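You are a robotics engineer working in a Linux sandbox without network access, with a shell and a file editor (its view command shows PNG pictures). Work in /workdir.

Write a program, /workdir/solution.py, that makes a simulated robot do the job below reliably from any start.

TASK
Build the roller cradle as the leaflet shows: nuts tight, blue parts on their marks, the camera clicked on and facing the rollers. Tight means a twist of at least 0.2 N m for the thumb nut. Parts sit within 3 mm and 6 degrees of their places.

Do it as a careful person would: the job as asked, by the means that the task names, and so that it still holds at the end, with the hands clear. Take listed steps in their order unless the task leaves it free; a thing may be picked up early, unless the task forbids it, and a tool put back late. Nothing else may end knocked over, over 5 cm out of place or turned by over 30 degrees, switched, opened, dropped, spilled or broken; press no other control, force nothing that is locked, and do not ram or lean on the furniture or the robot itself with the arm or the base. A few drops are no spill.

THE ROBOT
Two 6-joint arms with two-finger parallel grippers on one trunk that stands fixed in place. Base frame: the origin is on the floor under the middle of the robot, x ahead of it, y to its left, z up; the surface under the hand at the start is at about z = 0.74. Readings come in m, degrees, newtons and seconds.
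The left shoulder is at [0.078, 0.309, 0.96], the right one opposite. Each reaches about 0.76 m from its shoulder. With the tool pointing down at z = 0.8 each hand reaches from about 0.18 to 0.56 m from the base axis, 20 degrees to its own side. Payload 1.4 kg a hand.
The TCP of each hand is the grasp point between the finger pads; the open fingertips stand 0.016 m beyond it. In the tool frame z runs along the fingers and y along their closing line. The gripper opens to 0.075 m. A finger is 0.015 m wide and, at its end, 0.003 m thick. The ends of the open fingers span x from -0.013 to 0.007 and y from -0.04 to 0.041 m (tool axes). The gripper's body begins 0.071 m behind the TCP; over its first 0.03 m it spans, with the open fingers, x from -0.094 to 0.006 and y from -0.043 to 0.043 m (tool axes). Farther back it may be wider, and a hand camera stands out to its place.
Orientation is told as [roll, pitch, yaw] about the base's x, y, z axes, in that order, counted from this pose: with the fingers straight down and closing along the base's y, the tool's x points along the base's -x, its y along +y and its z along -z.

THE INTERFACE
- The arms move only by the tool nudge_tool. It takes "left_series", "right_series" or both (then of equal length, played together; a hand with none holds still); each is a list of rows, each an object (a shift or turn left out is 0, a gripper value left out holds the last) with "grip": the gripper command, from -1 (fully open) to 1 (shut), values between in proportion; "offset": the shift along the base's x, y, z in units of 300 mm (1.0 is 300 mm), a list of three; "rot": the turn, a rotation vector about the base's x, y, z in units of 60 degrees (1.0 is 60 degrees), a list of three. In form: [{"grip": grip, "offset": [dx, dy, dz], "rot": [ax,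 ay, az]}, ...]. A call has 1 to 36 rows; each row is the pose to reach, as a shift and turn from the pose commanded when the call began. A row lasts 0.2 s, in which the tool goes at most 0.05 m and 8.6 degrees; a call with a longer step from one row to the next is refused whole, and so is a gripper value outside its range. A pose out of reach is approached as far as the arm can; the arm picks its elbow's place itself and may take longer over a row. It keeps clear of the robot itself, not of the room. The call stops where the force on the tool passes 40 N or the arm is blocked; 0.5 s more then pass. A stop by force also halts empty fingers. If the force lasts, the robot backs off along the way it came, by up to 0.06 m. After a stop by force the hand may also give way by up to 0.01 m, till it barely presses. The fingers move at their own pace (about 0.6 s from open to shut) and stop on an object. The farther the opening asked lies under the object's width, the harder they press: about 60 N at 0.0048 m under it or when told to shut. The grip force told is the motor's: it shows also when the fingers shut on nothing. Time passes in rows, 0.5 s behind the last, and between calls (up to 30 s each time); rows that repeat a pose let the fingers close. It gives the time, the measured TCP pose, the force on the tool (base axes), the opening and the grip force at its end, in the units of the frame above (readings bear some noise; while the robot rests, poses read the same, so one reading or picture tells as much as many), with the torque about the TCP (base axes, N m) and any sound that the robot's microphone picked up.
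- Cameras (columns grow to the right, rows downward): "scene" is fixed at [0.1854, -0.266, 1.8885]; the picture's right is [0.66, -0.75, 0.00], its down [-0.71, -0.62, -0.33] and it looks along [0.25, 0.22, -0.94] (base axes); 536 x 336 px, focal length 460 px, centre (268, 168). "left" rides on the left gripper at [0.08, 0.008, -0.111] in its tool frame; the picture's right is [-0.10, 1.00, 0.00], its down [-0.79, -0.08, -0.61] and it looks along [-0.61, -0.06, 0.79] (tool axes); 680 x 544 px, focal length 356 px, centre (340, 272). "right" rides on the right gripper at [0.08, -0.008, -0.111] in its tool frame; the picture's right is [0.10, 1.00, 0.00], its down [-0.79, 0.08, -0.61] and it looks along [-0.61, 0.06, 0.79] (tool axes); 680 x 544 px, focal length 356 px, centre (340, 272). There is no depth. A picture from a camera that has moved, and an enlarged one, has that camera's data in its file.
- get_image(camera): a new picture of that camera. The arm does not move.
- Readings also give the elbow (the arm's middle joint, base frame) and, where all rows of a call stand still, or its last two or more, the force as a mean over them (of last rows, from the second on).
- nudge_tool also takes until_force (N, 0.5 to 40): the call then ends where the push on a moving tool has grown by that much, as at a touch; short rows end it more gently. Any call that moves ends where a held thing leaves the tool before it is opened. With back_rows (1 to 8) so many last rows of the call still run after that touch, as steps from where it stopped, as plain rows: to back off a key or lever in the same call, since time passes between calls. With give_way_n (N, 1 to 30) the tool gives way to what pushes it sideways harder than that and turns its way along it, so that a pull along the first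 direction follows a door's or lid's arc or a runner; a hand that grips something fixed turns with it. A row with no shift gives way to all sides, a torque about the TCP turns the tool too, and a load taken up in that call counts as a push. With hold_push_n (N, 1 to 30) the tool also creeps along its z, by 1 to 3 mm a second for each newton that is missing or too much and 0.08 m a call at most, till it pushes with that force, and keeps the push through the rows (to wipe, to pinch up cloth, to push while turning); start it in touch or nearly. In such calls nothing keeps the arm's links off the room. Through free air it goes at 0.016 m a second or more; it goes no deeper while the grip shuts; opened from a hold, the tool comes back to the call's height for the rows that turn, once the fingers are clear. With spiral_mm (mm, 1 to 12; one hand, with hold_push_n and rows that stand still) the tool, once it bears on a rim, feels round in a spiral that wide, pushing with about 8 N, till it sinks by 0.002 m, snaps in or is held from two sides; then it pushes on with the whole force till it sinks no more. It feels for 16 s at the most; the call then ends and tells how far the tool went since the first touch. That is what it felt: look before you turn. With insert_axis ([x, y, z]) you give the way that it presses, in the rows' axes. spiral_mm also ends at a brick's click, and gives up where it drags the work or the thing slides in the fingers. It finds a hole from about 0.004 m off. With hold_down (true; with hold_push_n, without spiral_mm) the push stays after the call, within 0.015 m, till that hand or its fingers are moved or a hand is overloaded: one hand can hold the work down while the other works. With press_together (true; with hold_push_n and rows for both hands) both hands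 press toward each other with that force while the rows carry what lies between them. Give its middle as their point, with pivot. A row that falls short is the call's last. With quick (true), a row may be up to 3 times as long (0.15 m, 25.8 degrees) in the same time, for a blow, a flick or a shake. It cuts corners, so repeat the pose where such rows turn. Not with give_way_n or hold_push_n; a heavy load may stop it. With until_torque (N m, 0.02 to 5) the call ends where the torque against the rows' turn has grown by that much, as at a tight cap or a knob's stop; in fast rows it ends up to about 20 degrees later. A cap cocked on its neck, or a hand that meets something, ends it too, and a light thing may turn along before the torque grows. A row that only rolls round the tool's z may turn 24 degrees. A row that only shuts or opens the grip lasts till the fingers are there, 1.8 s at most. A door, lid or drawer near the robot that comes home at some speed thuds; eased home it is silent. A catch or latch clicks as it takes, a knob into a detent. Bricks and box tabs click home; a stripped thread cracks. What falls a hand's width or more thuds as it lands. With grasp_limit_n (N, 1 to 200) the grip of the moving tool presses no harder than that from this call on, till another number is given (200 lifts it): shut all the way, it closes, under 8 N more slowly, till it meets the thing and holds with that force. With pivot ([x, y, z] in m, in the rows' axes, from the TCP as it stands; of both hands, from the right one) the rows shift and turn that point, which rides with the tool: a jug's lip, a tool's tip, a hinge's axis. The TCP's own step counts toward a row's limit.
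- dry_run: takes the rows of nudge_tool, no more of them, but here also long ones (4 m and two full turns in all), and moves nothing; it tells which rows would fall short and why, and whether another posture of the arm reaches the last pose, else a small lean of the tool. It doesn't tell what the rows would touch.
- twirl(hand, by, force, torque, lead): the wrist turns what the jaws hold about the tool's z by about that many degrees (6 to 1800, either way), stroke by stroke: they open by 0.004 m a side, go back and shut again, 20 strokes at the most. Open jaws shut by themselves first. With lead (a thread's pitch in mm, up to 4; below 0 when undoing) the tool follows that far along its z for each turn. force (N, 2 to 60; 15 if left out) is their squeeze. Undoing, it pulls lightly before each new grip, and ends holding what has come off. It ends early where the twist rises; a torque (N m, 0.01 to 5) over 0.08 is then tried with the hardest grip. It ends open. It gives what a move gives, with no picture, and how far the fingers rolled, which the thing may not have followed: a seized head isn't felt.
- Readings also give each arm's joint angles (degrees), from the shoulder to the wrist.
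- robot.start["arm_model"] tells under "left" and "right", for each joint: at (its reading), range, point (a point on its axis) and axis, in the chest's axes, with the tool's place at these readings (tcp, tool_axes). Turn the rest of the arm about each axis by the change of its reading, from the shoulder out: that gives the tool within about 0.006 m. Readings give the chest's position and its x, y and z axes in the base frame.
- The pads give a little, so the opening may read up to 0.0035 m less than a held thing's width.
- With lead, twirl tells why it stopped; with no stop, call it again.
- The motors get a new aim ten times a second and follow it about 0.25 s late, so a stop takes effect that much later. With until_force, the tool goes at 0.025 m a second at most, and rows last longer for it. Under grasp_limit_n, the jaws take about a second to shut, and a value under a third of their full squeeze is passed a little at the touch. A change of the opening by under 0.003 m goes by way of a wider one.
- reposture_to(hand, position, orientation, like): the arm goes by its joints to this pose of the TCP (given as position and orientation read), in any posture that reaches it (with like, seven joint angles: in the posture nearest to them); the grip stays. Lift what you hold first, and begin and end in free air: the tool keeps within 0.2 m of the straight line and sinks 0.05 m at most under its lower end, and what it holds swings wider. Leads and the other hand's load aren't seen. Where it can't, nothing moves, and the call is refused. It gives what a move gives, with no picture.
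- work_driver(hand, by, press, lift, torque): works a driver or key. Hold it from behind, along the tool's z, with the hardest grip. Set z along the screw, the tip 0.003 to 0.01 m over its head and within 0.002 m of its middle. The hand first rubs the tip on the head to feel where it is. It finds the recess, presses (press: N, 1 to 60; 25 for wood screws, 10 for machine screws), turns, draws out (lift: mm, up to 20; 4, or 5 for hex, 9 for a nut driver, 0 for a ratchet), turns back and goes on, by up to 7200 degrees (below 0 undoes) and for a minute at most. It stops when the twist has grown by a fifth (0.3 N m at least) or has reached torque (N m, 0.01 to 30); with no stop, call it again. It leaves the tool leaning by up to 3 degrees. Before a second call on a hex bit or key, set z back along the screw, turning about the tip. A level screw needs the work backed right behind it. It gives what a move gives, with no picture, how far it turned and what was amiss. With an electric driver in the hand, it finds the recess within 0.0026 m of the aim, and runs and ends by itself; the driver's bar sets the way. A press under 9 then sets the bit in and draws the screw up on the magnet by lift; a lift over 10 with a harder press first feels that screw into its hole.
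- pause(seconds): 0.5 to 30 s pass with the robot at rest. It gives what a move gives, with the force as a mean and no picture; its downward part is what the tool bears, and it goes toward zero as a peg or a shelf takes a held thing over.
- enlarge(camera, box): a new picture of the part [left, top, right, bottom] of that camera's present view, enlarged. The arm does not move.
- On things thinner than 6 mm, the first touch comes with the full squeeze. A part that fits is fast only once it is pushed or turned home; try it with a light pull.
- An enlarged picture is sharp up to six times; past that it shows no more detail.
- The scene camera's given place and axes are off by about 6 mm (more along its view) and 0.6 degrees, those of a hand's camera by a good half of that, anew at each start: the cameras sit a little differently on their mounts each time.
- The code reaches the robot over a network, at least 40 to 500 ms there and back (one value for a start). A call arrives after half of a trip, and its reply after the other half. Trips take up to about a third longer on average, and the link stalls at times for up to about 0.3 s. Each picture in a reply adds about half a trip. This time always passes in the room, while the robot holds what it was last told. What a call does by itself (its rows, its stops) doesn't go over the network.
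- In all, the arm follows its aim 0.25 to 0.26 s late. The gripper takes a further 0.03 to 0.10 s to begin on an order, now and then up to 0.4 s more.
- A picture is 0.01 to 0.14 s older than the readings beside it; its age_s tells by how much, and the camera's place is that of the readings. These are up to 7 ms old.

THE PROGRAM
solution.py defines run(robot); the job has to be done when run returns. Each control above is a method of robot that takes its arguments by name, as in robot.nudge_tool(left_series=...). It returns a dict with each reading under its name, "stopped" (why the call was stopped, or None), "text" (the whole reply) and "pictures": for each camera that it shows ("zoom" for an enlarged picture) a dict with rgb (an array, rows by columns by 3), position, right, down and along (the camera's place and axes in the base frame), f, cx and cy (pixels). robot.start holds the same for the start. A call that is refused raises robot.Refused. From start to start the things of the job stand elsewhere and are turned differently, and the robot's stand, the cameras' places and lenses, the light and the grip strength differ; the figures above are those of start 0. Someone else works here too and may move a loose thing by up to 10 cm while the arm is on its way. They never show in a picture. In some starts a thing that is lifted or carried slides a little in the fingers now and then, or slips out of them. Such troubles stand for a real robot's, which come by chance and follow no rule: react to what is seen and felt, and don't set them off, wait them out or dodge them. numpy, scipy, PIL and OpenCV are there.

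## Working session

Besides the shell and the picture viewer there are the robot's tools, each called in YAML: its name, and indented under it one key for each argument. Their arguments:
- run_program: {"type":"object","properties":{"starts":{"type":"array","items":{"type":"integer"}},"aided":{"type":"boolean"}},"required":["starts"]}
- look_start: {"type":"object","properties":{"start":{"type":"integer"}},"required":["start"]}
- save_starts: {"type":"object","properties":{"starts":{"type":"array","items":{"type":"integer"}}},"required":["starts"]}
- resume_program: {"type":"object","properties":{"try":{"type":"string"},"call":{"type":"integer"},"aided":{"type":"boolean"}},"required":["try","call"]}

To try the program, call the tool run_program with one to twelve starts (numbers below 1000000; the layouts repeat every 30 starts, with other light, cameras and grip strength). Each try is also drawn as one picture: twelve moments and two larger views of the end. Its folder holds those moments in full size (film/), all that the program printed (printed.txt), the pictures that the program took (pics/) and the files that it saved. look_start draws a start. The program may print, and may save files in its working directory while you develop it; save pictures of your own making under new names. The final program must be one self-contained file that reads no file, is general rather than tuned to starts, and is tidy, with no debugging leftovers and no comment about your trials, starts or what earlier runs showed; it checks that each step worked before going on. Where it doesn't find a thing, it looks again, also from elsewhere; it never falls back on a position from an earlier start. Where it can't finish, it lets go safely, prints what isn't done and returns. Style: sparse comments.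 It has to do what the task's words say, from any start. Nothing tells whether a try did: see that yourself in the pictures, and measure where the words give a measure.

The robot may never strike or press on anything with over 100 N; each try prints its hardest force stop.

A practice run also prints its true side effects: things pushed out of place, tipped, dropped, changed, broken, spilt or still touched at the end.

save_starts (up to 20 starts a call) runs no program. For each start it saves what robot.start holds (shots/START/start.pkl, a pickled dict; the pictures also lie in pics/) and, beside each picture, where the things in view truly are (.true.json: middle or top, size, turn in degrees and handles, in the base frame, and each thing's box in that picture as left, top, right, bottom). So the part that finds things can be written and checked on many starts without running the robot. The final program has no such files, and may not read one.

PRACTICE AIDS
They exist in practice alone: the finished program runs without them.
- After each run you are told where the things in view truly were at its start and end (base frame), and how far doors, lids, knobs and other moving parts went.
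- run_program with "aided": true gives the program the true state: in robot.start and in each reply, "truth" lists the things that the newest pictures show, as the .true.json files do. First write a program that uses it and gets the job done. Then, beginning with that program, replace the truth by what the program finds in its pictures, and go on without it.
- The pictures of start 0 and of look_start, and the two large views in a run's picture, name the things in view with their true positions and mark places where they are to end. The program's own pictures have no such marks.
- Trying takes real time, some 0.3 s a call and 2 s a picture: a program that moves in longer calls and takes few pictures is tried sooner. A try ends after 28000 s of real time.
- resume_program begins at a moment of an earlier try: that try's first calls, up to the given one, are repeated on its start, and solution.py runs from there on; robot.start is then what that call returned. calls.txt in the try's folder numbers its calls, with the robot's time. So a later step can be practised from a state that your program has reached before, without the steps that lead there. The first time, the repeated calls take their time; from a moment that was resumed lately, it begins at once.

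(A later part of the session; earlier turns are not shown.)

```bash
cd /workdir; cat src/k_plan.py
```

```text
# ---------------------------------------------------------------- planning grasps and ways

# room beside each open finger, further margin (mm), cost
ROOMINESS = [(3.5, 0, 2.5), (5, 2, 0.8), (8, 5, 0)]
REGRASP = 3.5


def lean_of(T):
    return np.arctan2(-T[..., 2, 0], -T[..., 2, 2])


def strain(arm, poses, least_bend=20):
    """The cost of holding the tool at these poses; infinite if out of reach or against the robot's deck."""
    q, room = arm.cal.room(poses)
    cost = (2 * ramp(room, 12 * DEG, 3 * DEG) + 14 * ramp(q[:, 2], 58 * DEG, 20 * DEG) ** 2
            + 2 * ramp(np.abs(q[:, 4]), 45 * DEG, 80 * DEG))
    ok = (room > 3 * DEG) & (q[:, 2] > least_bend * DEG) & (q[:, 2] < 160 * DEG) & (np.abs(q[:, 0]) < 95 * DEG)
    near = ok & (poses[:, 0, 3] < 0.42)
    hand = hand_points(arm.side, q[near], HAND_CORNERS)
    from_base = np.linalg.norm((hand - ARM_BASE[arm.side])[..., :2], axis=-1)
    ok[near] = ~((DECK.distance(hand) < 0.01) | (from_base < 0.07)).any(1)
    cost[near] += 5 * (DECK.distance(hand_points(arm.side, q[near], LINE_OF_SIGHT)) < 0.015).any(1)
    return np.where(ok, cost, np.inf)


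class Stance:
    """A thing at one pose, and what each of its grasps costs there for each arm.

    twist: the fingers come at it askew and turn it as they shut; sweep: through so many twins it is to be turned on.
    """

    def __init__(self, arms, kind, T, relief, lift=0.0, twist=0, sweep=0, grasps=None):
        self.kind, self.T = kind, T
        self.grasps, self.widths, costs = grasps or kind.grasps
        self.poses = poses = (T @ kind.twins)[:, None] @ self.grasps
        if twist:
            pads = poses[..., :3, :3] @ TIP
            poses[..., :3, :3] = rot(EZ * twist) @ poses[..., :3, :3]
            poses[..., :3, 3] += pads - poses[..., :3, :3] @ TIP
            costs = costs + np.where(self.widths < 26 * MM, abs(twist) / (5 * DEG), np.inf)
        twin, grasp = np.nonzero((np.abs(poses[..., 2, 1]) < 0.26) & (np.abs(lean_of(poses) - 8 * DEG) < 66 * DEG))
        poses = poses[twin, grasp]
        strains = [[strain(arm, pose(EZ * h) @ poses, 26 if lift else 20) for h in {0, lift}] for arm in arms]
        cost = (np.max(strains, axis=1)
                + ((lean_of(poses) - 15 * DEG) / (35 * DEG)) ** 2 + 8 * np.abs(poses[:, 2, 1]) + costs[grasp] / 2)
        tightness, opening = np.full(len(poses), np.inf), np.zeros(len(poses))
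        own, centred = kind.relief(T)
        for width in np.unique(self.widths):
            i = np.flatnonzero((self.widths[grasp] == width) & np.isfinite(cost).any(0))
            width = (width + 0.04 * abs(math.sin(twist))) / math.cos(twist)
            i = i[own.spares(centred @ poses[i], HAND_POINTS, 5)]
            for spare, extra, penalty in ROOMINESS:
                gap = min(width + 2 * spare * MM, OPEN)
                i = i[relief.admits(poses[i], gap, extra)]
                i = i[relief.spares(poses[i], finger_points(width), 1, 1.5 + 0.4 * extra)]
                passing = i[own.spares(centred @ poses[i], finger_points(max(gap - extra * MM, width + 7 * MM)), 1)]
                tightness[passing], opening[passing] = penalty, gap
        self.table = np.full((len(arms),) + self.poses.shape[:2], np.inf)
        self.table[:, twin, grasp] = cost + tightness
        self.table = np.max([np.roll(self.table, k, 1) for k in range(sweep + 1)], axis=0)
        self.openings = np.zeros(self.poses.shape[:2])
        self.openings[twin, grasp] = opening
        self.costs = self.table.min(1)

    def chosen(self, a, g):
        """The thing's pose as this arm's grasp takes it, the tool's pose and the opening of the fingers."""
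        twin = self.table[a, :, g].argmin()
        return self.T @ self.kind.twins[twin], self.poses[twin, g], self.openings[twin, g]


class Carry:
    """One taking up and setting down."""

    def __init__(self, arms, source, target):
        total = source.costs + target.costs
        a, g = np.unravel_index(total.argmin(), total.shape)
        self.arm, self.cost, self.end = arms[a], total[a, g], target.T
        self.grasp, self.width = source.grasps[g], source.widths[g]
        self.start, tool, self.opening = source.chosen(a, g)
        self.approach = inv(self.start) @ tool


def free_spots(world, relief):
    bare = cv2.morphologyEx(world.bare, cv2.MORPH_CLOSE, np.ones((21, 21)))
    free = world.table & bare & (relief.under(GRID, 4) < TABLE_Z + MM)
    room = cv2.distanceTransform(free, cv2.DIST_L2, 5) * CELL
    merit = np.minimum(room, 0.075) - 0.03 * np.abs(GRID[..., 1]) - 0.1 * np.abs(GRID[..., 0] - 0.38)
    merit[(room < 0.04) | (GRID[..., 0] > 0.56) | (np.abs(GRID[..., 1]) > 0.52)] = -1
    merit[cv2.erode(world.table, np.ones((45, 45))) == 0] = -1
    spots = []
    while len(spots) < 9 and merit.max() > 0:
        spots.append(GRID[np.unravel_index(merit.argmax(), merit.shape)])
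        merit[np.linalg.norm(GRID - spots[-1], axis=-1) < 0.09] = -1
    return spots


def stopovers(world, arms, kind, relief, rests, grasps=None):
    """Stances on free places of the table."""
    stances = []
    for spot, rest in itertools.product(free_spots(world, relief), rests):
        for yaw in np.arange(0, 360 / kind.repeats(rest) - 1, 30) * DEG:
            T = standing(*spot, yaw) @ rest
            skin = apply(T, kind.shape.skin[0])
            if relief.under(skin, 12).max() < TABLE_Z + MM and world.table[cell_of(skin)].all():
                stances.append(Stance(arms, kind, T, relief, 0.02, grasps=grasps))
    return stances


def source_stance(arms, thing, relief):
    stances = [Stance(arms, thing.kind, thing.T, relief)]
    if stances[0].costs.min() > 4 and thing.kind not in (ROLLER, NUT):
        stances += [Stance(arms, thing.kind, thing.T, relief, twist=a * DEG) for a in (-36, -24, -12, 12, 24, 36)]
    return min(stances, key=lambda s: s.costs.min())


def target_stance(arms, place, goal, relief, grasps=None):
    sweep = 5 if place.kind is NUT else 0
    stance = Stance(arms, place.kind, goal, relief, place.entries[0] + 0.008, sweep=sweep, grasps=grasps)
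    stance.costs *= 3 if place.kind is NUT else 1.5
    return stance


def short_of(T, thing):
    """The hand can't turn an upside-down thing all the way to pose T; from here it settles as the fingers open."""
    up = T[:3, :3] @ thing.T[2, :3]
    tilt = np.interp(up[2], (-0.7, 0, 1), (45, 18, 0)) * DEG
    T = turned(T, unit(np.cross(up, EZ)) * tilt, apply(T, thing.shape.centre))
    return shifted(T, EZ * (TABLE_Z - apply(T, thing.shape.corners)[:, 2].min()))


def plan_carry(world, arms, thing, place=None, goal=None):
    """The next carry on the cheapest way to the place; with no place, one that takes the thing out of the way."""
    kind, relief = thing.kind, Relief(world.bodies(thing))
    source = source_stance(arms, thing, relief)
    upright = (thing.T @ kind.twins)[:, 2, 2].max()
    rests = kind.rests[:1] if upright > 0.9 else kind.rests
    if place is None:
        stops = stopovers(world, arms, kind, Relief(world.bodies()), rests)
        carries = [Carry(arms, source, stop) for stop in stops if norm(stop.T[:3, 3] - thing.centre) > 0.12]
        return min((c for c in carries if np.isfinite(c.cost)), key=lambda c: c.cost, default=None)
    target = target_stance(arms, place, goal, relief)
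    best = Carry(arms, source, target)
    regrasp = REGRASP * (3 if kind is ROLLER else 1)
    worthwhile = best.cost > source.costs.min() + target.costs.min() + regrasp
    stops = stopovers(world, arms, kind, relief, rests) if worthwhile else []
    if stops:
        taking, onward = np.array([s.costs for s in stops]), target.costs
        if upright < -0.5:
            stops = [Stance(arms, kind, short_of(s.T, thing), relief, 0.02) for s in stops]
        leaving = np.array([s.costs for s in stops])
        for _ in range(3):
            remaining = (taking + onward).min((1, 2)) + regrasp
            onward = np.minimum(onward, (leaving + remaining[:, None, None]).min(0))
        totals = (leaving + source.costs).min((1, 2)) + remaining
        if totals.min() < best.cost:
            best = Carry(arms, source, stops[totals.argmin()])
    return best if np.isfinite(best.cost) else None


def plan_strokes(arms, relief, seat):
    """The arm and grasp that turn a knob farthest, where a stroke begins, and how far it goes."""
    plans = []
    for arm, lean in itertools.product(arms, range(-10, 60, 5)):
        R = rot(EY * -lean * DEG) @ DOWN
        x, _, z = (FINGERTIP @ R.T).T
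        low = x[z < z.min() + 4 * MM]
        grasp = pose((-(low.min() + low.max()) / 2, 0, 43 * MM - z.min()), R)
        inward = heading(ARM_BASE[arm.side] - seat[:3, 3])
        starts = np.array([standing(*seat[:3, 3], inward + a * DEG) for a in range(0, 360, 5)])
        poses = starts @ grasp
        easy = np.maximum(strain(arm, poses), strain(arm, pose(EZ * 0.012) @ poses)) < 1.2
        ok = easy & relief.admits(poses, 0.04, 3)
        for a, b in np.flatnonzero(np.diff(np.pad(ok, 1))).reshape(-1, 2):
            merit = min(b - a, 43) * 10 - 2 * abs(lean) - 30 * arm.parked
            plans.append((merit, arm, grasp, starts[b - 1], (b - a - 1) * 5 * DEG))
    if max((p[-1] for p in plans), default=0) < 30 * DEG:
        raise Trouble('there is no room to turn the thumb nut')
    return max(plans, key=lambda p: p[0])[1:]


def easiest_stretch(arm, seat, grasp, span):
    """The part of a stroke in which the joints' friction hides the knob's torque least."""
    angles = np.arange(0, span + DEG, 5 * DEG)
    path = [arm.joints(turned(seat, -EZ * a) @ grasp) for a in angles]
    rubbing = np.abs(np.diff(path, axis=0)) @ (STIFFNESS * FRICTION)
    steps = min(len(rubbing), 16)
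    return angles[np.convolve(rubbing, np.ones(steps), 'valid').argmin()], angles[steps]


def plan_way(arm, relief, goal, opening):
    """Joint angles of a way to the goal that keeps the hand and its load off everything."""
    load = apply(arm.hold, np.vstack([arm.held.shape.skin[0], arm.held.shape.corners])) if arm.held else np.array([PAD])
    outline = np.vstack([load, HAND_POINTS, finger_points(arm.gap)])
    ends = np.array([apply(arm.cal.tool(q), load[::9]) for q in (arm.q, goal)])

    @cache
    def clear(a, b):
        n = int(np.abs(np.subtract(b, a) * (1, 1, 1, 0.5, 0.5, 0.3)).max() / (1.5 * DEG)) + 2
        poses = np.array([arm.cal.tool(q) for q in np.linspace(a, b, n)])
        away = np.array([np.linalg.norm(apply(T, load[::9]) - ends, axis=2).max(1).min() for T in poses])
        for near, far, extra in ((0.01, 0.04, 0), (0.04, 0.09, 5), (0.09, 9, 17)):
            some = poses[(away > near) & (away <= far)]
            if (any(DECK.distance(apply(inv(arm.cal.base) @ T, outline)).min() < (3 + extra) * MM for T in some)
                    or not all(relief.admits(some, gap, extra).all() for gap in {arm.gap, opening or arm.gap})
                    or arm.held and not relief.spares(some, load, 3 + extra).all()):
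                return False
        return True

    def lifted(q, k):
        up = q - np.array([0, 9, 0, 0, 0, 0]) * k * DEG
        folded = up + np.array([0, -6, 9, 0, 0, 0]) * k * DEG * ramp(q[2], 110 * DEG, 60 * DEG)
        return [np.clip(v, *(LIMITS.T * 0.97)) for v in (q + (up - q) / max(k, 1), folded)][max(2 - k, 0):]

    asides = [moved(arm.tool, np.array([x, 0, 0, 0, 0, a * DEG])) for x in (0.035, 0.01) for a in (0, -15, 15, -28, 28)]
    starts = [[arm.q]] + [[arm.q, arm.cal.joints(T)] for T in asides if arm.cal.room(T)[1] > 2 * DEG]
    far = norm((ends[1] - ends[0]).mean(0)) > 0.05
    up, down = ((1, 2, 0, 3, 4) if far and end[:, 2].min() < TABLE_Z + 0.13 else range(5) for end in ends)
    for start, i, k in sorted(itertools.product(starts, range(5), range(5)), key=lambda c: 4 * len(c[0]) + c[1] + c[2]):
        way = start + lifted(start[-1], up[i]) + lifted(goal, down[k])[::-1] + [goal]
        if all(clear(tuple(a), tuple(b)) for a, b in zip(way, way[1:])):
            return way
    raise Trouble('no free way for the hand')


def plan_view(arm, relief, point, distance, roll):
    """Joint angles from which the hand's camera looks steeply down on the point, clear of the fingers."""
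    sight = arm.cal.mount[:3, 3] + distance * rot(EY * -21 * DEG)[:, 2]
    out = heading(point - ARM_BASE[arm.side])
    turns = [rot(EZ * out) @ rot(EY * -tip * DEG) @ rot(EZ * yaw * DEG) @ rot(EY * back * DEG) @ DOWN
             for tip in range(0, 61, 6) for yaw in range(-100, 101, 20) for back in (0, 15)]
    poses = np.array([pose(point - R @ sight, R) for R in turns])
    cost = (strain(arm, poses) + 5 * (poses[:, 2, :3] @ unit(sight - arm.cal.mount[:3, 3]))
            + np.abs(arm.cal.room(poses)[0][:, 5] - roll * DEG) / (40 * DEG))
    cost[~relief.admits(poses, OPEN, 17)] = np.inf
    return arm.cal.joints(poses[cost.argmin()]) if np.isfinite(cost.min()) else None
```

```bash
cd /workdir; cat src/m_job.py
```

```text
# ---------------------------------------------------------------- handling parts

def clearance(thing, tool):
    """How far the tool must rise for its fingertips to be level with the thing's top."""
    return max(apply(thing.T, thing.shape.corners)[:, 2].max() - apply(tool, finger_points(0))[:, 2].min(), 0)


class Hands(Eyes):
    def find_again(self, arm, view, thing, least):
        score = self.see(arm, view, [thing], least)
        if score is not None and score < least:
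            self.world.refute(thing)
            self.lost = thing.centre
            raise Trouble(f'the {thing.kind.name} is not where it was')

    def tell_legs(self, arm, view, bracket):
        """A bracket's legs differ only in where their holes are."""
        shape, blockers = bracket.shape, self.blockers(arm, bracket)
        this, other = (best_fit(view, [(shape, T)], [(loose_freedom(shape, T, 2, False), [0])], blockers)
                       for T in (bracket.T, bracket.T @ OTHER_LEG))
        if other.support[0] > this.support[0] + 0.05:
            bracket.T = other.poses()[0]
            raise Trouble('the bracket lies the other way round')

    def take_hold(self, thing, carry):
        arm, kind, world = carry.arm, thing.kind, self.world

        def grasp():
            return kind.nearest_twin(thing.T, carry.start) @ carry.approach

        height, planned, self.recent = clearance(thing, grasp()), strain(arm, grasp()[None]), []
        self.travel(arm, arm.above(grasp(), height + 0.025), carry.opening)
        view = self.look(arm)
        self.find_again(arm, view, thing, 0.5)
        self.review(arm, view, [t for t in world.loose if 0 < norm(t.centre - thing.centre) < 0.15])
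        if not Relief(world.bodies(thing)).admits(shifted(grasp(), EZ * 0.003)[None], carry.opening - MM)[0]:
            raise Trouble(f'something stands too near the {kind.name}')
        if strain(arm, grasp()[None]) > planned + 2.5:
            raise Trouble(f'the {kind.name} needs another grasp')
        arm.glide([arm.above(grasp(), height + 0.005)])
        slack = np.clip((carry.opening - carry.width) / MM / 8, 0.6, 2)
        arm.settle(arm.cal.tool(arm.above(grasp(), height + 0.003)), (slack, slack, 2.5, 1.5, 1.5, 1.5))
        arm.glide([arm.above(grasp(), h) for h in np.linspace(height, 0.002, int(height / 0.008) + 2)[1:]])
        view = self.look(arm, thing.centre, 1.5)
        self.find_again(arm, view, thing, 0.4)
        if kind is BRACKET:
            self.tell_legs(arm, view, thing)
        arm.settle(grasp())
        before = inv(arm.tool) @ kind.nearest_twin(thing.T, carry.start)
        arm.grip(0)
        if not -4.5 * MM < arm.gap - carry.width < 2 * MM or arm.gap < 2 * MM:
            arm.grip(carry.opening)
            raise Trouble(f'the {kind.name} is not gripped')
        offset = difference(before @ carry.approach, np.eye(4)) * (1, 0, 1, 0, 1, 0)
        arm.held, arm.hold, arm.width = thing, moved(np.eye(4), offset) @ inv(carry.grasp), carry.width

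    def pick(self, thing, carry):
        self.take_hold(thing, carry)
        arm, kind = carry.arm, thing.kind
        low = arm.tool[2, 3]
        arm.rise(0.032 if kind is RAIL else 0.04)
        if arm.tool[2, 3] < low + 0.018:
            self.let_go(arm, carry.opening)
            raise Trouble(f'the {kind.name} is stuck')
        self.look(arm, apply(arm.carried, thing.shape.centre), 1 if kind is RAIL else 1.8)

    def press(self, arm, T, force):
        """Lowers the held thing toward T and gives how far it stays above that."""
        path = arm.line(T @ inv(arm.hold), 3)
        arm.move(arm.led(path) + [arm.pushing(path[-1], force, arm.hold[:3, 3])] * 2)
        return (arm.carried - T)[2, 3]

    def let_go(self, arm, opening):
        thing = arm.held
        thing.T, arm.held = arm.carried, None
        arm.move([arm.q])
        arm.grip(opening)
        arm.rise(clearance(thing, arm.tool) + 0.02, step=8)

    def bring(self, arm, stance, height):
        """Carries the held thing over a stance, which is planned anew if the thing has slid in the fingers."""
        for _ in range(3):
            hold, (T, tool, opening) = arm.hold, stance().chosen(0, 0)
            self.travel(arm, arm.above(tool, height + 0.025))
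            self.look(arm)
            if (np.abs(difference(arm.hold, hold)) < 3.5 * UNITS).all():
                break
        arm.glide([arm.above(T @ inv(arm.hold), height + h * MM) for h in (20, 12, 5, 0)])
        return T, opening

    def set_down(self, arm, wish=None):
        """Puts the held thing on the table, in the pose wished for if the hold allows that."""
        thing, relief = arm.held, Relief(self.world.bodies(arm.held))

        def stance():
            stances = [] if wish is None else [Stance([arm], thing.kind, wish, relief, grasps=arm.grasps)]
            if not stances or np.isinf(stances[0].costs.min()):
                stances = stopovers(self.world, [arm], thing.kind, relief, thing.kind.rests, arm.grasps)
            best = min(stances, key=lambda s: s.costs.min() + 9 * (s.T[2, 2] < 0.9), default=None)
            if best is None or np.isinf(best.costs.min()):
                raise Trouble(f'there is no free place for the {thing.kind.name}')
            return best

        T, opening = self.bring(arm, stance, 0.015)
        arm.glide(arm.line(shifted(T, EZ * 0.007) @ inv(arm.hold), 6))
        self.press(arm, shifted(T, -EZ * MM), -EZ * 2)
        self.let_go(arm, opening)
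        thing.T, thing.level, thing.doubt = T, True, 3.0
        self.find_again(arm, self.look(arm), thing, 0.5)

    def align(self, arm, goal, height, zoom=1.8, limits=(0.5, 0.5, 1.3, 1, 1, 0.7)):
        """Holds the thing so far above its goal, by sight."""
        for k in range(5):
            self.look(arm, apply(goal(), EZ * (height + 0.01)), zoom)
            T, point = shifted(goal(), EZ * height) @ inv(arm.hold), arm.hold[:3, 3]
            miss = np.abs(arm.miss(T, point, limits)[0])
            if miss.max() < 1.4:
                return
            if k and (miss * limits)[:3].max() > 9:
                self.lost = goal()[:3, 3]
                raise Trouble(f'something is in the way of the {arm.held.kind.name}')
            arm.settle(T, limits, point)
            limits = np.multiply(limits, (1.05, 1.05, 1.1, 1.3, 1.3, 1.15))

    def insert(self, arm, place, goal, rest):
        """Brings the held thing down, past each rim in turn, till it is `rest` above its goal."""
        def height():
            return (arm.carried - goal())[2, 3]

        def lower(level):
            if height() > level + 0.008:
                arm.glide(arm.line(shifted(goal(), EZ * (level + 0.005)) @ inv(arm.hold), 3))
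            T = shifted(goal(), EZ * level)
            arm.settle(T @ inv(arm.hold), (0.6, 0.6, 1.2, 2, 2, 1.3), arm.hold[:3, 3], 4)
            if height() > level + 0.002:
                self.press(arm, T, -EZ * 1.5)
            return height() < max(level + 0.002, min(place.entries[-1] - 0.004, 0.005))

        for _ in range(6):
            self.align(arm, goal, place.entries[0] + 0.003)
            down = all(lower(level) for level in [*(place.entries - 0.004), rest])
            if arm.clicked or down and norm((arm.carried - goal())[:2, 3]) < 0.004:
                return
            arm.rise(max(place.entries[0] + 0.004 - height(), 0.003))
        raise Trouble(f'the {place.kind.name} does not go in')

    def insert_rail(self, arm, place, goal):
        """The rail is tipped so that one edge dips between the brackets, laid against them and righted."""
        def tipped(angle, way):
            return turned(goal(), goal()[:3, 0] * -way * angle * DEG, apply(goal(), EY * way * 10 * MM))

        top = place.entries[0]
        strains = {way: strain(arm, (shifted(tipped(14, way), EZ * top) @ inv(arm.hold))[None])[0] for way in (1, -1)}
        ways = [way for way in sorted(strains, key=strains.get) if strains[way] <= min(strains.values()) + 1]
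        for way in (ways * 5)[:5]:
            side = goal()[:3, 1] * way
            self.align(arm, lambda: shifted(tipped(14, way), -side * 0.003), top + 0.004,
                       zoom=1, limits=(0.8, 0.8, 1.5, 0.4, 1, 0.4))
            for angle, depth, back, push in ((14, 5, 3, 0), (14, 8, 0, 3), (7, 14, 0, 2), (0, 20, 0, 0)):
                T = shifted(tipped(angle, way), EZ * (top - depth * MM) - side * back * MM)
                self.press(arm, T, side * push - EZ * angle / 5)
            self.look(arm)
            if (arm.carried - goal())[2, 3] < top - 0.012 and self.lay_rail(arm, place, goal):
                return
            arm.rise(top + 0.012 - (arm.carried - goal())[2, 3])
        raise Trouble('the rail does not go in')

    def lay_rail(self, arm, place, goal):
        """Its ends are out of sight; one that comes down on its pin shows in the rail's slope."""
        for _ in range(8):
            self.align(arm, goal, place.entries[1] + 0.004, 1, (2, 0.6, 2, 0.8, 4, 2))
            if self.press(arm, goal(), -EZ * 5) < 0.002:
                return True
            self.look(arm)
            arm.hold = arm.hold @ pose(EX * np.sign(arm.carried[2, 0]) * 0.002)

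    def click(self, arm, goal):
        for force in (1, 2, 3, 4.5, 6, 9, 13, 18):
            if not arm.clicked:
                arm.move([arm.pushing(arm.joints(goal() @ inv(arm.hold)), -EZ * force, arm.hold[:3, 3])] * 2)
        arm.move([arm.q])
        if not arm.clicked:
            raise Trouble('the camera does not click')

    def slide_to(self, arm, mark):
        self.align(arm, lambda: arm.held.kind.nearest_twin(mark, arm.carried), 0.5 * MM, 1.5, (0.8, 0.5, 1, 1, 1, 1.5))

    def stroke(self, arm, seat, grasp, angles, heights, force=0, **options):
        """Turns the hand about the stud, easing in and out, from the first angle and height to the last."""
        def path(rows):
            shares = (1 - np.cos(np.linspace(0, math.pi, rows + 1))) / 2
            a, h = (np.interp(shares, np.linspace(0, 1, len(v)), v) for v in (angles, heights))
            return [arm.joints(shifted(turned(seat, -EZ * a[k]), EZ * h[k]) @ grasp) for k in range(rows + 1)]

        way = path(int(12 * np.abs(np.diff(path(12), axis=0) / PACE).max()) + 2)[1:]
        return arm.send([arm.pushing(q, EZ * force) for q in arm.led(way)] + [way[-1]], **options)

    def start_nut(self, arm, seat):
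        arm.grip(LIGHT_GRIP)
        self.stroke(arm, seat, inv(arm.hold), (0, 70 * DEG), (THREAD, THREAD - 70 * DEG * LEAD), -3)
        self.let_go(arm, WIDE_GRIP)

    def screw(self, nut, seat):
        arm, grasp, seat, span = plan_strokes(self.arms, Relief(self.world.bodies(nut)), seat)
        nut.T, nut.level, nut.doubt = shifted(seat, EZ * (nut.T - seat)[2, 3]), False, 1.5
        self.travel(arm, arm.above(nut.T @ grasp, 0.02), WIDE_GRIP)
        self.run_down(arm, nut, seat, grasp, span)
        begin, span = easiest_stretch(arm, seat, grasp, span)
        self.turn_open(arm, seat, grasp, (0, begin))
        self.tighten(arm, nut, turned(seat, -EZ * begin), grasp, span)
        arm.held, arm.hold = nut, inv(arm.tool) @ seat
        self.let_go(arm, WIDE_GRIP)
        return arm

    def straddle(self, arm, tool):
        if not arm.settle(tool, (2, 2, 1.6, 2, 2, 5)):
            raise Trouble('the fingers do not get to the thumb nut')

    def turn_open(self, arm, seat, grasp, angles, height=0):
        arm.grip(WIDE_GRIP)
        self.stroke(arm, seat, grasp, angles, height + np.array([2, 5, 5, 4, 0.5]) * MM, quick=True)

    def run_down(self, arm, nut, seat, grasp, span):
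        """Stroke by stroke, with a grip that slips before the thread suffers."""
        seated = False
        for k in range(int(1.5 * THREAD / LEAD / span) + 4):
            if k % 3 == 0 or seated:
                self.find_again(arm, self.look(arm, nut.centre, 1.8), nut, 0.45)
            height = max((nut.T - seat)[2, 3], 0)
            self.straddle(arm, shifted(seat, EZ * height) @ grasp)
            if seated and height < 0.8 * MM:
                return
            arm.grip(LIGHT_GRIP)
            pace = {'quick': True} if height > span * LEAD + 0.5 * MM else {'until_torque': 0.1}
            stopped = self.stroke(arm, seat, grasp, (0, span), (height, max(height - span * LEAD, 0)), **pace)
            seated = stopped or height < span * LEAD
            angle = (heading(seat[:, 0]) - heading((arm.tool @ inv(grasp))[:, 0]) + 1) % math.tau - 1
            height = max(height - angle * LEAD, 0)
            nut.T = shifted(seat, EZ * height)
            self.turn_open(arm, seat, grasp, (min(angle, span), 0), height)
        raise Trouble('the thumb nut does not run down')

    def tighten(self, arm, nut, seat, grasp, span):
        """Step by step with the hardest grip, till the joints' lag and the torque reading both show the twist."""
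        for _ in range(int(450 * DEG / span) + 1):
            self.find_again(arm, self.look(arm, nut.centre, 1.8), nut, 0.45)
            self.straddle(arm, seat @ grasp)
            arm.grip(0)
            angle = twist = 0
            while angle < span:
                angle = min(angle + (10 if twist < TIGHT / 2 else 4) * DEG, span)
                arm.move([arm.joints(turned(seat, -EZ * angle) @ grasp)] * 2)
                twist = arm.twist(apply(seat @ grasp, TIP))
                if twist > TIGHT and arm.torque[2] > 0.6 * TIGHT:
                    return
            arm.move([arm.q])
            self.turn_open(arm, seat, grasp, (span, 0))
        raise Trouble('the thumb nut does not get tight')


# ---------------------------------------------------------------- the job

PATIENCE = 12


class Job(Hands):
    def __init__(self, robot):
        super().__init__(robot)
        self.steps = leaflet_steps()

    @property
    def places(self):
        return [place for step in self.steps for place in step]

    def loose_at(self, place):
        goal = place.goal(self.plate)
        return next((t for t in self.world.loose if t.kind is place.kind and norm((t.T - goal)[:3, 3]) < 0.011), None)

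    def choose(self, places):
        """The loose thing that suits the first of these places best, with the others in mind."""
        world, kind = self.world, places[0].kind
        things = [t for t in world.loose if t.kind is kind]
        if not things:
            raise Trouble(f'no loose {kind.name} is found')
        sources = [Stance(self.arms, kind, t.T, Relief(world.bodies(t))).costs for t in things]
        relief = Relief(world.bodies(*things))
        goals = [p.goal(self.plate) for p in places if p.kind is kind][:len(things)]
        targets = [Stance(self.arms, kind, goal, relief).costs for goal in goals]
        costs = np.array([[min((s + t).min(), min(s.min(), 20) + min(t.min(), 20) + 2 * REGRASP) for s in sources]
                          for t in targets])
        costs[0] *= 1.1
        order = min(itertools.permutations(range(len(things))), key=lambda p: sum(c[i] for c, i in zip(costs, p)))
        return things[order[0]]

    def obstacle(self, thing, place):
        """A loose part that is in the way of taking the thing to its place."""
        world, goal = self.world, place.goal(self.plate)
        loose = [t for t in world.loose if t is not thing and t.kind is not ROLLER]
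        for other in loose:
            if not Relief([other.body]).spares(goal[None], thing.shape.skin[0], 8, -2)[0]:
                return other

        def cost(*gone):
            relief = Relief(world.bodies(thing, *gone))
            return (min(source_stance(self.arms, thing, relief).costs.min(), 30)
                    + min(target_stance(self.arms, place, goal, relief).costs.min(), 30))

        near = [t for t in loose if min(norm(t.centre - p) for p in (thing.centre, goal[:3, 3])) < 0.2 + t.shape.radius]
        if near and cost() > cost(*near) + 6:
            return min(near, key=lambda t: cost(t) - cost(*[o for o in near if o is not t]))

    def seat(self, arm, place):
        thing, kind, relief = arm.held, place.kind, Relief(self.world.bodies(arm.held))

        def stance():
            for slack in (0, 1.5 * MM, 3 * MM):
                found = target_stance([arm], place, shifted(place.goal(self.plate), EZ * slack), relief, arm.grasps)
                if np.isfinite(found.costs.min()):
                    return found
            raise Trouble(f'the {kind.name} sits badly in the fingers')

        def goal():
            return kind.nearest_twin(place.goal(self.plate), end)

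        end, opening = self.bring(arm, stance, place.entries[0] + 0.012)
        arm.clicked = False
        if kind is RAIL:
            self.insert_rail(arm, place, goal)
        else:
            self.insert(arm, place, goal, {NUT: THREAD, CAMERA: 0.002}.get(kind, 0))
        if kind is BRACKET:
            self.press(arm, goal(), goal()[:3, 1] * 2 - EZ * 1.5)
        if kind is CAMERA:
            self.click(arm, goal)
            place.base.thing.doubt = 1.5
        place.tried = True
        if kind is NUT:
            return self.start_nut(arm, goal())
        self.leave(arm, place, opening)
        self.accept(arm, thing, place)

    def leave(self, arm, place, opening):
        """Lets go; what rides on the rail is first slid to its mark."""
        try:
            if place.kind in (SADDLE, STOP, POST, CAMERA):
                self.slide_to(arm, place.mark(self.plate))
        finally:
            self.let_go(arm, opening)

    def accept(self, arm, thing, place):
        thing.T, thing.level, thing.doubt = place.kind.nearest_twin(place.goal(self.plate), thing.T), False, 1.5
        self.find_again(arm, self.look(arm, thing.centre, 1 if place.kind is RAIL else 1.6), thing, 0.45)
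        if not place.holds(thing, self.plate):
            raise Trouble(f'the {place.kind.name} is not in its place')
        place.fill(thing)

    def astray(self, place):
        offset = abs((inv(place.mark(self.plate)) @ place.thing.T)[0, 3])
        return place.kind.colour == BLUE and offset > min(1.3 + 0.2 * place.slides, 2.5) * MM

    def true_up(self, place):
        """Slides a blue part along the rail to its mark; the post goes by the camera once that is on."""
        place.slides += 1
        handle = next((p for p in self.places if p.base is place and p.kind is CAMERA and p.thing), place)
        stance = Stance(self.arms, handle.kind, handle.thing.T, Relief(self.world.bodies(handle.thing)))
        carry = Carry(self.arms, stance, stance)
        if np.isinf(carry.cost):
            raise Trouble(f'no grasp reaches the {handle.kind.name}')
        self.take_hold(handle.thing, carry)
        self.leave(carry.arm, handle, carry.opening)
        self.accept(carry.arm, place.thing, place)

    def recover(self):
        """Frees the hands and looks for what was lost."""
        world = self.world
        for arm in self.arms:
            if arm.held and not arm.holding:
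                self.lost = arm.carried[:3, 3] * FLAT + EZ * PLATE_TOP
                world.things.remove(arm.held)
                arm.held = None
            if arm.tool[2, 3] < TABLE_Z + 0.15:
                arm.rise(0.05)
            if arm.held:
                thing = arm.held
                self.set_down(arm)
                world.things.remove(thing)
                self.lost = thing.centre
        for place in self.places:
            if place.thing not in world.things:
                place.thing = None
        self.inspect([p for p in self.places if p.tried and not p.thing])
        if self.lost is not None:
            lost, self.lost = self.lost, None
            self.hunt(lost)
        if world.lacking(PARTS):
            self.overview()
        self.search(PARTS)

    def inspect(self, places):
        """Looks from up to three sides whether these places have their parts, and how those stand."""
        world, seen, missed = self.world, set(), []
        for aside, roll, doubt in ((0, 0, 2), (-70, -50, 4), (70, 50, 4)):
            view = point = None
            for place in sorted(places, key=lambda p: (round(p.mark(self.plate)[1, 3], 2), -p.mark(self.plate)[2, 3])):
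                goal = place.goal(self.plate)
                if not view or norm(goal[:2, 3] - point[:2]) > 0.07:
                    point = apply(goal, place.kind.shape.centre)
                    arm = self.look_at(point + self.plate.T[:3, 0] * aside * MM, 0.25, roll)
                    view = arm and self.look(arm)
                thing = place.thing or self.loose_at(place) or Thing(place.kind, goal)
                thing.level, thing.doubt = thing.built and thing not in [*seen, *missed], doubt
                score = view and self.see(arm, view, [thing])
                if score is None:
                    continue
                (seen.add if score > 0.5 else missed.append)(thing)
                if score > 0.5 and place.holds(thing, self.plate):
                    world.things += [thing] * (thing not in world.things)
                    places.remove(place)
                    if place.kind is not NUT:
                        place.fill(thing)
        for place in places:
            if place.thing in seen:
                place.thing.built, place.thing = False, None
            elif missed.count(place.thing) > 1:
                world.things.remove(place.thing)
                place.thing = None
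            elif place.thing:
                place.fill(place.thing)

    def advance(self, places):
        """Does one move toward filling the first of these places."""
        place, goal = places[0], places[0].goal(self.plate)
        nut = place.kind is NUT and self.loose_at(place)
        if nut:
            return self.accept(self.screw(nut, goal), nut, place)
        thing = self.choose(places)
        obstacle = self.obstacle(thing, place)
        carry = plan_carry(self.world, self.arms, *([obstacle] if obstacle else [thing, place, goal]))
        if carry is None:
            self.world.refute(obstacle or thing)
            self.lost = (obstacle or thing).centre
            raise Trouble(f'no grasp reaches the {(obstacle or thing).kind.name}')
        self.pick(obstacle or thing, carry)
        if carry.end is goal:
            self.seat(carry.arm, place)
        else:
            self.set_down(carry.arm, carry.end)

    def next_move(self):
        """Gives True once there is nothing left to do."""
        for place in self.places:
            if place.thing and place.kind.colour != BLUE:
                place.thing.T = place.kind.nearest_twin(place.goal(self.plate), place.thing.T)
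        astray = [p for p in self.places if p.thing and self.astray(p)]
        unfinished = next(filter(None, ([p for p in step if not p.thing] for step in self.steps)), [])
        if astray and not any(p.base is astray[0] for p in unfinished):
            self.true_up(astray[0])
        elif unfinished:
            self.advance(unfinished)
        else:
            self.inspect([p for p in self.places if p.kind in RIDERS])
            return all(p.thing and not self.astray(p) for p in self.places)

    def assemble(self):
        patience, most, troubled = PATIENCE, 0, False
        while patience:
            try:
                if troubled or self.lost is not None and self.world.lacking(PARTS):
                    self.recover()
                troubled = False
                if not self.surveyed:
                    self.survey()
                if self.next_move():
                    return
            except (Trouble, self.robot.Refused, ValueError, cv2.error) as trouble:
                print(f'Trying again: {trouble}.')
                troubled = self.plate is not None
            built = sum(bool(p.thing) for p in self.places)
            patience, most = PATIENCE if built > most else patience - 1, max(built, most)

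    def withdraw(self):
        """Empties the hands, takes them clear and tells what is not done."""
        for arm in self.arms * 3:
            try:
                if arm.held:
                    self.set_down(arm)
                if arm.tool[2, 3] < TABLE_Z + 0.15:
                    arm.rise(0.05)
                self.park(arm)
            except (Trouble, self.robot.Refused):
                arm.held = arm.held if arm.holding else None
        undone = [p.kind.name for p in self.places if not p.thing or self.astray(p)]
        print('Not in place: ' + ', '.join(undone) + '.' if undone else 'The cradle is built.')


def run(robot):
    job = Job(robot)
    try:
        job.assemble()
    finally:
        job.withdraw()
```

```bash
cd /workdir; cat src/g_things.py src/i_body.py; cat t47.py t44.py t40.py
```

```text
# ---------------------------------------------------------------- the kinds of things and the leaflet's plan

PAD, TIP = np.array([-2, 0, 8]) * MM, np.array([2, 0, 11.5]) * MM
OPEN = 75 * MM
THREAD, LEAD = 7.2 * MM, 1.25 * MM / math.tau
LIGHT_GRIP, WIDE_GRIP = 24.2 * MM, 39 * MM
TIGHT = 0.6  # N m at the motors; their friction takes up to 0.2 of it
DOWN = np.diag([-1.0, 1, -1])


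class Kind:
    """A sort of thing; its shape repeats `turns` times about z and `rolls` times about x.

    pinches: (middle of the pads, closing axis, width, cost).
    """

    def __init__(self, name, shape, count=1, turns=1, rolls=1, pinches=()):
        self.name, self.shape, self.count, self.pinches = name, shape, count, pinches
        self.colour = shape.solids[0].colour
        self.twins = np.array([turned(standing(0, 0, 0, math.tau * i / turns), EX * math.tau * k / rolls, shape.centre)
                               for i in range(turns) for k in range(rolls)])
        self.axle = EZ * (turns > 4) + EX * (rolls > 4)
        self.weight = sum(s.hull.volume * (20e3 if s.colour == METAL else 10e3) for s in shape.solids)
        self.looks, self.reliefs = {}, {}

    @cached_property
    def rests(self):
        """Poses in which it lies still on a level floor, the upright one first."""
        solids, corners, hull = self.shape.solids, self.shape.corners, self.shape.outer.hull
        middle = np.average([s.centre for s in solids], 0, [s.hull.volume for s in solids])
        found = []
        for down in [-EZ] + list(hull.equations[:, :3]) * bool(self.pinches):
            tipped = unit(circle(-EZ, 2, 0.1)) @ self.lying(down)[:3, :3]
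            steady = ((corners - middle) @ tipped.T).max(0).min() > ((corners - middle) @ down).max() - 0.02 * MM
            if not found or steady and all((self.twins[:, :3, :3] @ down @ -T[2, :3]).max() < 0.93 for T in found):
                found.append(self.lying(down))
        return found

    @cached_property
    def props(self):
        """Poses in which it leans on something."""
        found, alike = list(self.rests), 0.98 if self.axle.any() else 0.87
        for down in unit(np.random.default_rng(0).normal(size=(300 * bool(self.pinches), 3))):
            if all((self.twins[:, :3, :3] @ down @ -T[2, :3]).max() < alike for T in found):
                found.append(self.lying(down))
        return found[len(self.rests):]

    def lying(self, down):
        axis = np.cross(down, -EZ)
        R = rot((unit(axis) if norm(axis) > 1e-6 else EX) * math.acos(np.clip(-down[2], -1, 1)))
        return pose(np.append(-(R @ self.shape.centre)[:2], (self.shape.corners @ down).max()), R)

    @cached_property
    def grasps(self):
        """Tool poses in the thing's frame, with their widths and costs."""
        found = []
        for middle, axis, width, cost in self.pinches:
            for y, pad in itertools.product((axis, -axis), (PAD, TIP)):
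                z = -EZ if abs(y[2]) < 0.5 else EX
                for lean in range(-40, 61, 10) if self.axle @ axis else [*range(-180, 180, 5), -58, -53, 53, 58]:
                    R = rot(y * -lean * DEG) @ np.array([np.cross(y, z), y, z]).T
                    found.append((pose(np.array(middle) * MM - R @ pad, R), width * MM, cost + 1.5 * (pad is TIP)))
        found = [g for g in found if self.shape.distance(apply(g[0], finger_points(g[1]))).min() > -0.4 * MM]
        return [np.array(c) for c in zip(*found)]

    def repeats(self, rest):
        return (self.twins[:, :3, :3] @ rest[2, :3] @ rest[2, :3] > 0.999).sum()

    def relief(self, T):
        """The thing's own relief as it lies, and the transform from the base frame into that relief."""
        level = T[:3, 0] if abs(T[2, 0]) < 0.7 else T[:3, 1]
        centred = inv(standing(T[0, 3], T[1, 3], T[2, 3] - 1, heading(level)))
        key = tuple(np.round(T[2, :3] * 30))
        if key not in self.reliefs:
            self.reliefs[key] = Relief([(self.shape, centred @ T)])
        return self.reliefs[key], centred

    def nearest_twin(self, T, like):
        twins = T @ self.twins
        T = twins[np.argmax((twins[:, :3, :3] * like[:3, :3]).sum((1, 2)))]
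        axle = T[:3, :3] @ self.axle
        return turned(T, axle * (axle @ difference(like, T)[3:]))

    def look(self, way):
        """Edges and skin that are seen from about this direction of the thing's frame."""
        key = tuple(np.round(unit(way) * 5).astype(int))
        if key not in self.looks:
            shape, eye = self.shape, self.shape.centre + unit(way) * 8 * self.shape.radius
            i, outline = shape.facing(np.eye(4), eye)
            weight = shape.length[i] * np.where(outline | (shape.kind[i] == Shape.HOLE), 1, 0.3)
            i = i[np.searchsorted(np.cumsum(weight), (np.arange(140) + 0.5) / 140 * weight.sum())]
            i = i[~shape.hides(np.eye(4), eye, shape.points[i] + unit(shape.n1[i] + shape.n2[i]) * 0.1 * MM)]
            self.looks[key] = (shape.points[i], shape.tangents[i], *shape.skin_in_sight(np.eye(4), eye))
        return self.looks[key]


def cloud(solids, step):
    return np.vstack([np.vstack([s.corners, s.skin(step * MM)[0]]) for s in solids])


FINGERTIP = cloud(FINGERS[1].solids[:1], 4)


def finger_points(gap, points=FINGERTIP):
    return np.vstack([(points + EY * gap / 2) * (1, s, 1) for s in (-1, 1)])


PLATE = Kind('plate', plate_shape(), turns=2)
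LEAFLET = Kind('leaflet', leaflet_shape())
BOARD = Kind('board', board_shape(), turns=4)
RACK = Kind('rack', rack_shape(), turns=2)
SLOTS = [pose((0, y * MM, 30.3 * MM)) for y in (-75, -25, 25, 75)]
WHEELS = [lathe(T[:3, 3] / MM, 0, [(-7, 18), (7, 18)], RED) for T in SLOTS]
FULL_RACK = Kind('rack', Shape(RACK.shape.solids + WHEELS, step=4), turns=2)
BRACKET = Kind('bracket', bracket_shape(), 4, pinches=[
    ((0, -17.95, 27), EY, 4.1, 0), *(((0, -17.95, z), EX, 50, cost) for z, cost in ((24, 0.6), (33, 2), (13, 4))),
    ((-19, -17.95, 34), EY, 4.1, 4), ((19, -17.95, 34), EY, 4.1, 4), ((0, 7, 2.05), EZ, 4.1, 0)])
OTHER_LEG = pose((0, -20 * MM, 20 * MM), [-EX, EZ, EY])
NUT = Kind('thumb nut', nut_shape(), 4, 24, pinches=[((0, 0, 46), EY, 26.2, 0), ((0, 0, 24), EY, 13.9, 2)])
RAIL = Kind('rail', rail_shape(), 1, 2, 4, [((x, 0, 12), EY, 20, (x / 30) ** 2) for x in range(-60, 61, 20)])
SADDLE = Kind('saddle', saddle_shape(), 2, 2, pinches=[
    ((0, 0, 38), EX, 25, 0), ((0, 0, 46), EX, 25, 2), ((0, 0, 11), EY, 36, 2), ((0, 28, 40), EX, 25, 4),
    ((10.5, 0, 42), EY, 70, 5)])
ROLLER = Kind('roller', roller_shape(), 4, 2, 24, [((0, 0, 17.5), EX, 15, 0.3), ((0, 0, 3), EY, 36, 0)])
STOP = Kind('end stop', stop_shape(), pinches=[
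    ((-5, 0, 78), EY, 35.7, 0), ((-2.7, 0, 83), EX, 18.2, 0), ((-5, 0, 50), EY, 35.7, 0.5), ((-5, 0, 45), EX, 13.6, 1),
    ((-1, 0, 88), EY, 35.7, 4)])
POST = Kind('camera post', post_shape(), 1, 2, pinches=[
    ((0, 0, z), axis, 17.8, (72 - z) / 50) for axis in (EX, EY) for z in (72, 48)])
CAMERA = Kind('camera', camera_shape(), pinches=[
    ((0, 0, 16), EY, 43.5, 0), ((4.5, 0, 16), EX, 34.7, 0.6), *(((s * 6, 0, 23), EY, 43.5, 4) for s in (-1, 1)),
    *(((0, s * 16, 23), EX, 25.6, 4) for s in (-1, 1)), ((0, 0, 14.85), EZ, 29.7, 2)])
PARTS = [RAIL, SADDLE, STOP, POST, ROLLER, CAMERA, NUT, BRACKET]
RIDERS = [SADDLE, STOP, POST, ROLLER, CAMERA]


class Thing:
    """doubt: how far (mm) it may be from T; level: it lies plainly on its floor; built: it is in its place."""

    def __init__(self, kind, T, score=1.0):
        self.kind, self.shape, self.T, self.score = kind, kind.shape, T, score
        self.doubt, self.level, self.built = 7.0, True, False

    @property
    def centre(self):
        return apply(self.T, self.shape.centre)

    @property
    def body(self):
        return self.shape, self.T


class Place:
    """Where a part belongs (mm, degrees) on its base, and how far above that its holes or slots begin to engage."""

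    def __init__(self, kind, x, y, z, yaw, entries, base=None):
        self.kind, self.base, self.thing, self.tried, self.slides = kind, base, None, False, 0
        self.local, self.entries = standing(x * MM, y * MM, z * MM, yaw * DEG), np.array(entries) * MM

    def mark(self, plate):
        return (self.base.mark(plate) if self.base else plate.T) @ self.local

    def goal(self, plate):
        """The place on its base as that truly stands."""
        base = self.base
        if base and base.thing:
            return base.kind.nearest_twin(base.thing.T, base.mark(plate)) @ self.local
        return self.mark(plate)

    def holds(self, thing, plate):
        """Blue parts may still be slid along the rail, and nuts turned down."""
        T = inv(self.kind.nearest_twin(self.goal(plate), thing.T)) @ thing.T
        weights = self.kind.colour != BLUE, 1, 0.25 if self.kind is NUT else 1
        offset = norm((apply(T, thing.shape.centre) - thing.shape.centre) * weights)
        return offset < (4.5 if self.base or thing.built else 3) * MM and norm(rotvec(T)) < 20 * DEG

    def fill(self, thing):
        thing.built, thing.level, thing.doubt, self.thing = True, True, 0.7, thing


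def leaflet_steps():
    corners = [(a, b) for b in (1, -1) for a in (-1, 1)]
    saddles = [Place(SADDLE, x, 0, 0.5, 0, [19.5]) for x in (-42, 42)]
    post = Place(POST, 138, 0, 0.5, 0, [19.5])
    return [[Place(BRACKET, a * 95, b * 30.4, 0, 90 - 90 * b, [17, 9]) for a, b in corners],
            [Place(NUT, a * 108, b * 36.4, 4.1, 0, [13]) for a, b in corners],
            [Place(RAIL, 0, 0, 0, 0, [40, 13])],
            saddles,
            [Place(ROLLER, 0, b * 23.1, 48.4, 0, [23.4, 8], saddle) for saddle in saddles for b in (1, -1)],
            [Place(STOP, -138, 0, 0.5, 0, [19.5]), post],
            [Place(CAMERA, 0, 0, 88, 180, [8], post)]]


# ---------------------------------------------------------------- the robot's body

HAND = Shape(PALM.solids + [lathe((-44, 0, 0), 2, [(-205, 30), (-110, 30)], BLACK, 8),
                            box((68, 101), (-23, 23), (-137, -105), BLACK),
                            box((-16, 68), (-10, 10), (-128, -117), BLACK)], step=50)
LINK = Shape([lathe((0, 0, 0), 2, [(-45, 50), (300, 50)], BLACK, 8)], step=100)
KNUCKLE = Shape([box((-100, 45), (-50, 50), (-120, 35), BLACK)], step=100)
DECK = Shape([box((-100, 162), (-450, 450), (800, 860), BLACK)], step=500)


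def finger_bodies(T, gap):
    return [(FINGERS[s], T @ pose(EY * s * gap / 2)) for s in (-1, 1)]


def arm_bodies(side, q, gap):
    T, joints = forward(side, q)
    pitches = q[1], q[1] + q[2] - FORE_BEND, q[1:4].sum()
    links = [pose(p, rot(EZ * q[0]) @ rot(EY * a)) for p, a in zip(joints[[0, 1, 3]], pitches)]
    return list(zip((LINK, LINK, KNUCKLE), links)) + [(HAND, T)] + finger_bodies(T, gap)


class Relief:
    """The heights of things, seen from above."""

    def __init__(self, bodies):
        corners = np.vstack([apply(T, shape.corners) for shape, T in bodies] + [GRID[150, 320]] * (not bodies))[:, :2]
        self.low = corners.min(0) - 0.09
        self.heights = np.full(((corners.max(0) + 0.09 - self.low) / MM // 4 * 4).astype(int), TABLE_Z, np.float32)
        self.grown = {}
        for shape, T in bodies:
            for solid in shape.solids:
                self.add(solid, T)

    def add(self, solid, T):
        corners = (apply(T, solid.corners)[:, :2] - self.low) / MM
        (i, j), (k, m) = corners.min(0).astype(int), corners.max(0).astype(int) + 1
        normals = solid.planes[:, :3] @ T[:3, :3].T
        xy = (np.moveaxis(np.mgrid[i:k, j:m], 0, -1) + 0.5) * MM + self.low
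        offsets = xy @ normals[:, :2].T + solid.planes[:, 3] - normals @ T[:3, 3]
        up = normals[:, 2] > 0.05
        top = (-offsets[..., up] / normals[up, 2]).min(-1)
        inside = (offsets + top[..., None] * normals[:, 2]).max(-1) < 0.2 * MM
        self.heights[i:k, j:m] = np.maximum(self.heights[i:k, j:m], np.where(inside, top, 0))

    def under(self, points, margin):
        """The greatest height within `margin` mm of each point."""
        step = 1 if margin < 4 else 2 if margin < 14 else 4
        if margin not in self.grown:
            coarse = cv2.dilate(self.heights, np.ones((step, step)), anchor=(0, 0))[::step, ::step]
            disc = cv2.getStructuringElement(cv2.MORPH_ELLIPSE, (2 * int(margin / step) + 1,) * 2)
            self.grown[margin] = cv2.dilate(coarse, disc)
        grown = self.grown[margin]
        index = ((points[..., :2] - self.low) / (step * MM)).astype(int)
        return grown[index[..., 0].clip(0, grown.shape[0] - 1), index[..., 1].clip(0, grown.shape[1] - 1)]

    def spares(self, poses, points, margin, headroom=None):
        placed = points @ poses[:, :3, :3].transpose(0, 2, 1) + poses[:, None, :3, 3]
        return (placed[..., 2] - self.under(placed, margin)).min(1) > (margin if headroom is None else headroom) * MM

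    def admits(self, poses, gap, extra=0):
        """For which tool poses the hand keeps off everything, with `extra` mm to spare."""
        ok = np.ones(len(poses), bool)
        for points, margin, headroom in ((finger_points(gap), 1 + extra, 1.5 + max(extra - 5, 0)),
                                         (HAND_POINTS, 7 + extra, None),
                                         (finger_points(gap, FINGER_ROOT), 3 + extra, None),
                                         (WRIST_POINTS, 48 + extra, None)):
            ok[ok] = self.spares(poses[ok], points, margin, headroom)
        return ok


FINGER_ROOT = cloud(FINGERS[1].solids[1:], 11)
HAND_CORNERS = np.vstack([s.corners for s in HAND.solids[:3]])
HAND_POINTS = cloud(HAND.solids, 18)
WRIST_POINTS = np.array([(-44, 0, -170), (-44, 0, -240)]) * MM
LINE_OF_SIGHT = np.linspace((80, 0, -111), (10, 0, 8), 8) * MM
from t40 import *
for a in sys.argv[1:]:
    run,n=a.split(':'); job=ck(run,int(n)); w=job.world
    un=next(filter(None, ([p for p in step if not p.thing] for step in job.steps)), []); place=un[0]; kind=place.kind
    th=job.choose(un); print(show(th),th.level,f1(th.T[2,:3],2),'%.2f'%th.score,'src',source_stance(job.arms,th,Relief(w.bodies(th))).costs.min(1)); chain=''
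    for n in range(6):
        goal=place.goal(job.plate); c=plan_carry(w,job.arms,th,place,goal)
        if c is None: chain+='X'; break
        if c.end is goal: chain+='G(%.0f)'%c.cost; break
        th.T=c.end; th.level=True; th.T=w.settled(th)
        chain+='%d(%.0f)'%(np.argmax([((th.T@kind.twins)[:,2,:3]@r[2,:3]).max() for r in kind.rests]),c.cost)
    print(chain)
from t40 import *
ims=[]
for n in (44,46,62,64,66):
    job,arm,v=snap('032_start207',n); job.see(arm,v,[job.plate])
    print(n,[show(t)+'%.2f/%.0f'%(t.score,t.doubt) for t in job.world.all(NUT)])
    if n!=46: ims.append(overlay(v,job.world.all(NUT)+job.world.all(BOARD),1))
save('a',tile(ims,2,(600,480)))
from t20 import *
import lib,re,dev
S.f=open('/dev/null','w'); lib.best_fit=dev._bf
SWAP=pose(np.array([0,-20,20])*MM,[[-1,0,0],[0,0,1],[0,1,0]])
def picks(run):
    L=open('/workdir/runs/%s/log.txt'%run).read().split('\n')
    for i,l in enumerate(L):
        m=re.search(r'> pick <bracket \[(.*?)\]',l)
        if not m: continue
        p=np.array(m[1].split(),float)*MM; ns=[]
        for k in L[i+1:i+80]:
            if '> pick' in k: break
            if 'fit bracket' in k and int(k[:4]) not in ns: ns.append(int(k[:4]))
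        yield p,ns[:2]
def case(run,p,n):
    job,arm,v=snap(run,n)
    job.see(arm,v,[job.plate])
    t=min(job.world.all(BRACKET),key=lambda t:norm(t.centre-p))
    s=job.see(arm,v,[t]); return job,arm,v,t,s
if __name__=='__main__':
    ims=[]
    for a in sys.argv[1:]:
        run,n=a.split(':')
        p,ns=next(x for x in picks(run) if x[1] and x[1][0]==int(n))
        job,arm,v,t,s=case(run,p,ns[-1]); bl=job.blockers(arm,t)
        for T in (t.T,t.T@SWAP):
            ims.append(draw(Fit(v,[(t.shape,T)],[(loose_freedom(t.shape,T,1.5,False),[0])],bl).refine((3,2,2,1)),2,1.2,0))
    save('a',tile(ims,4,(380,330)))
```

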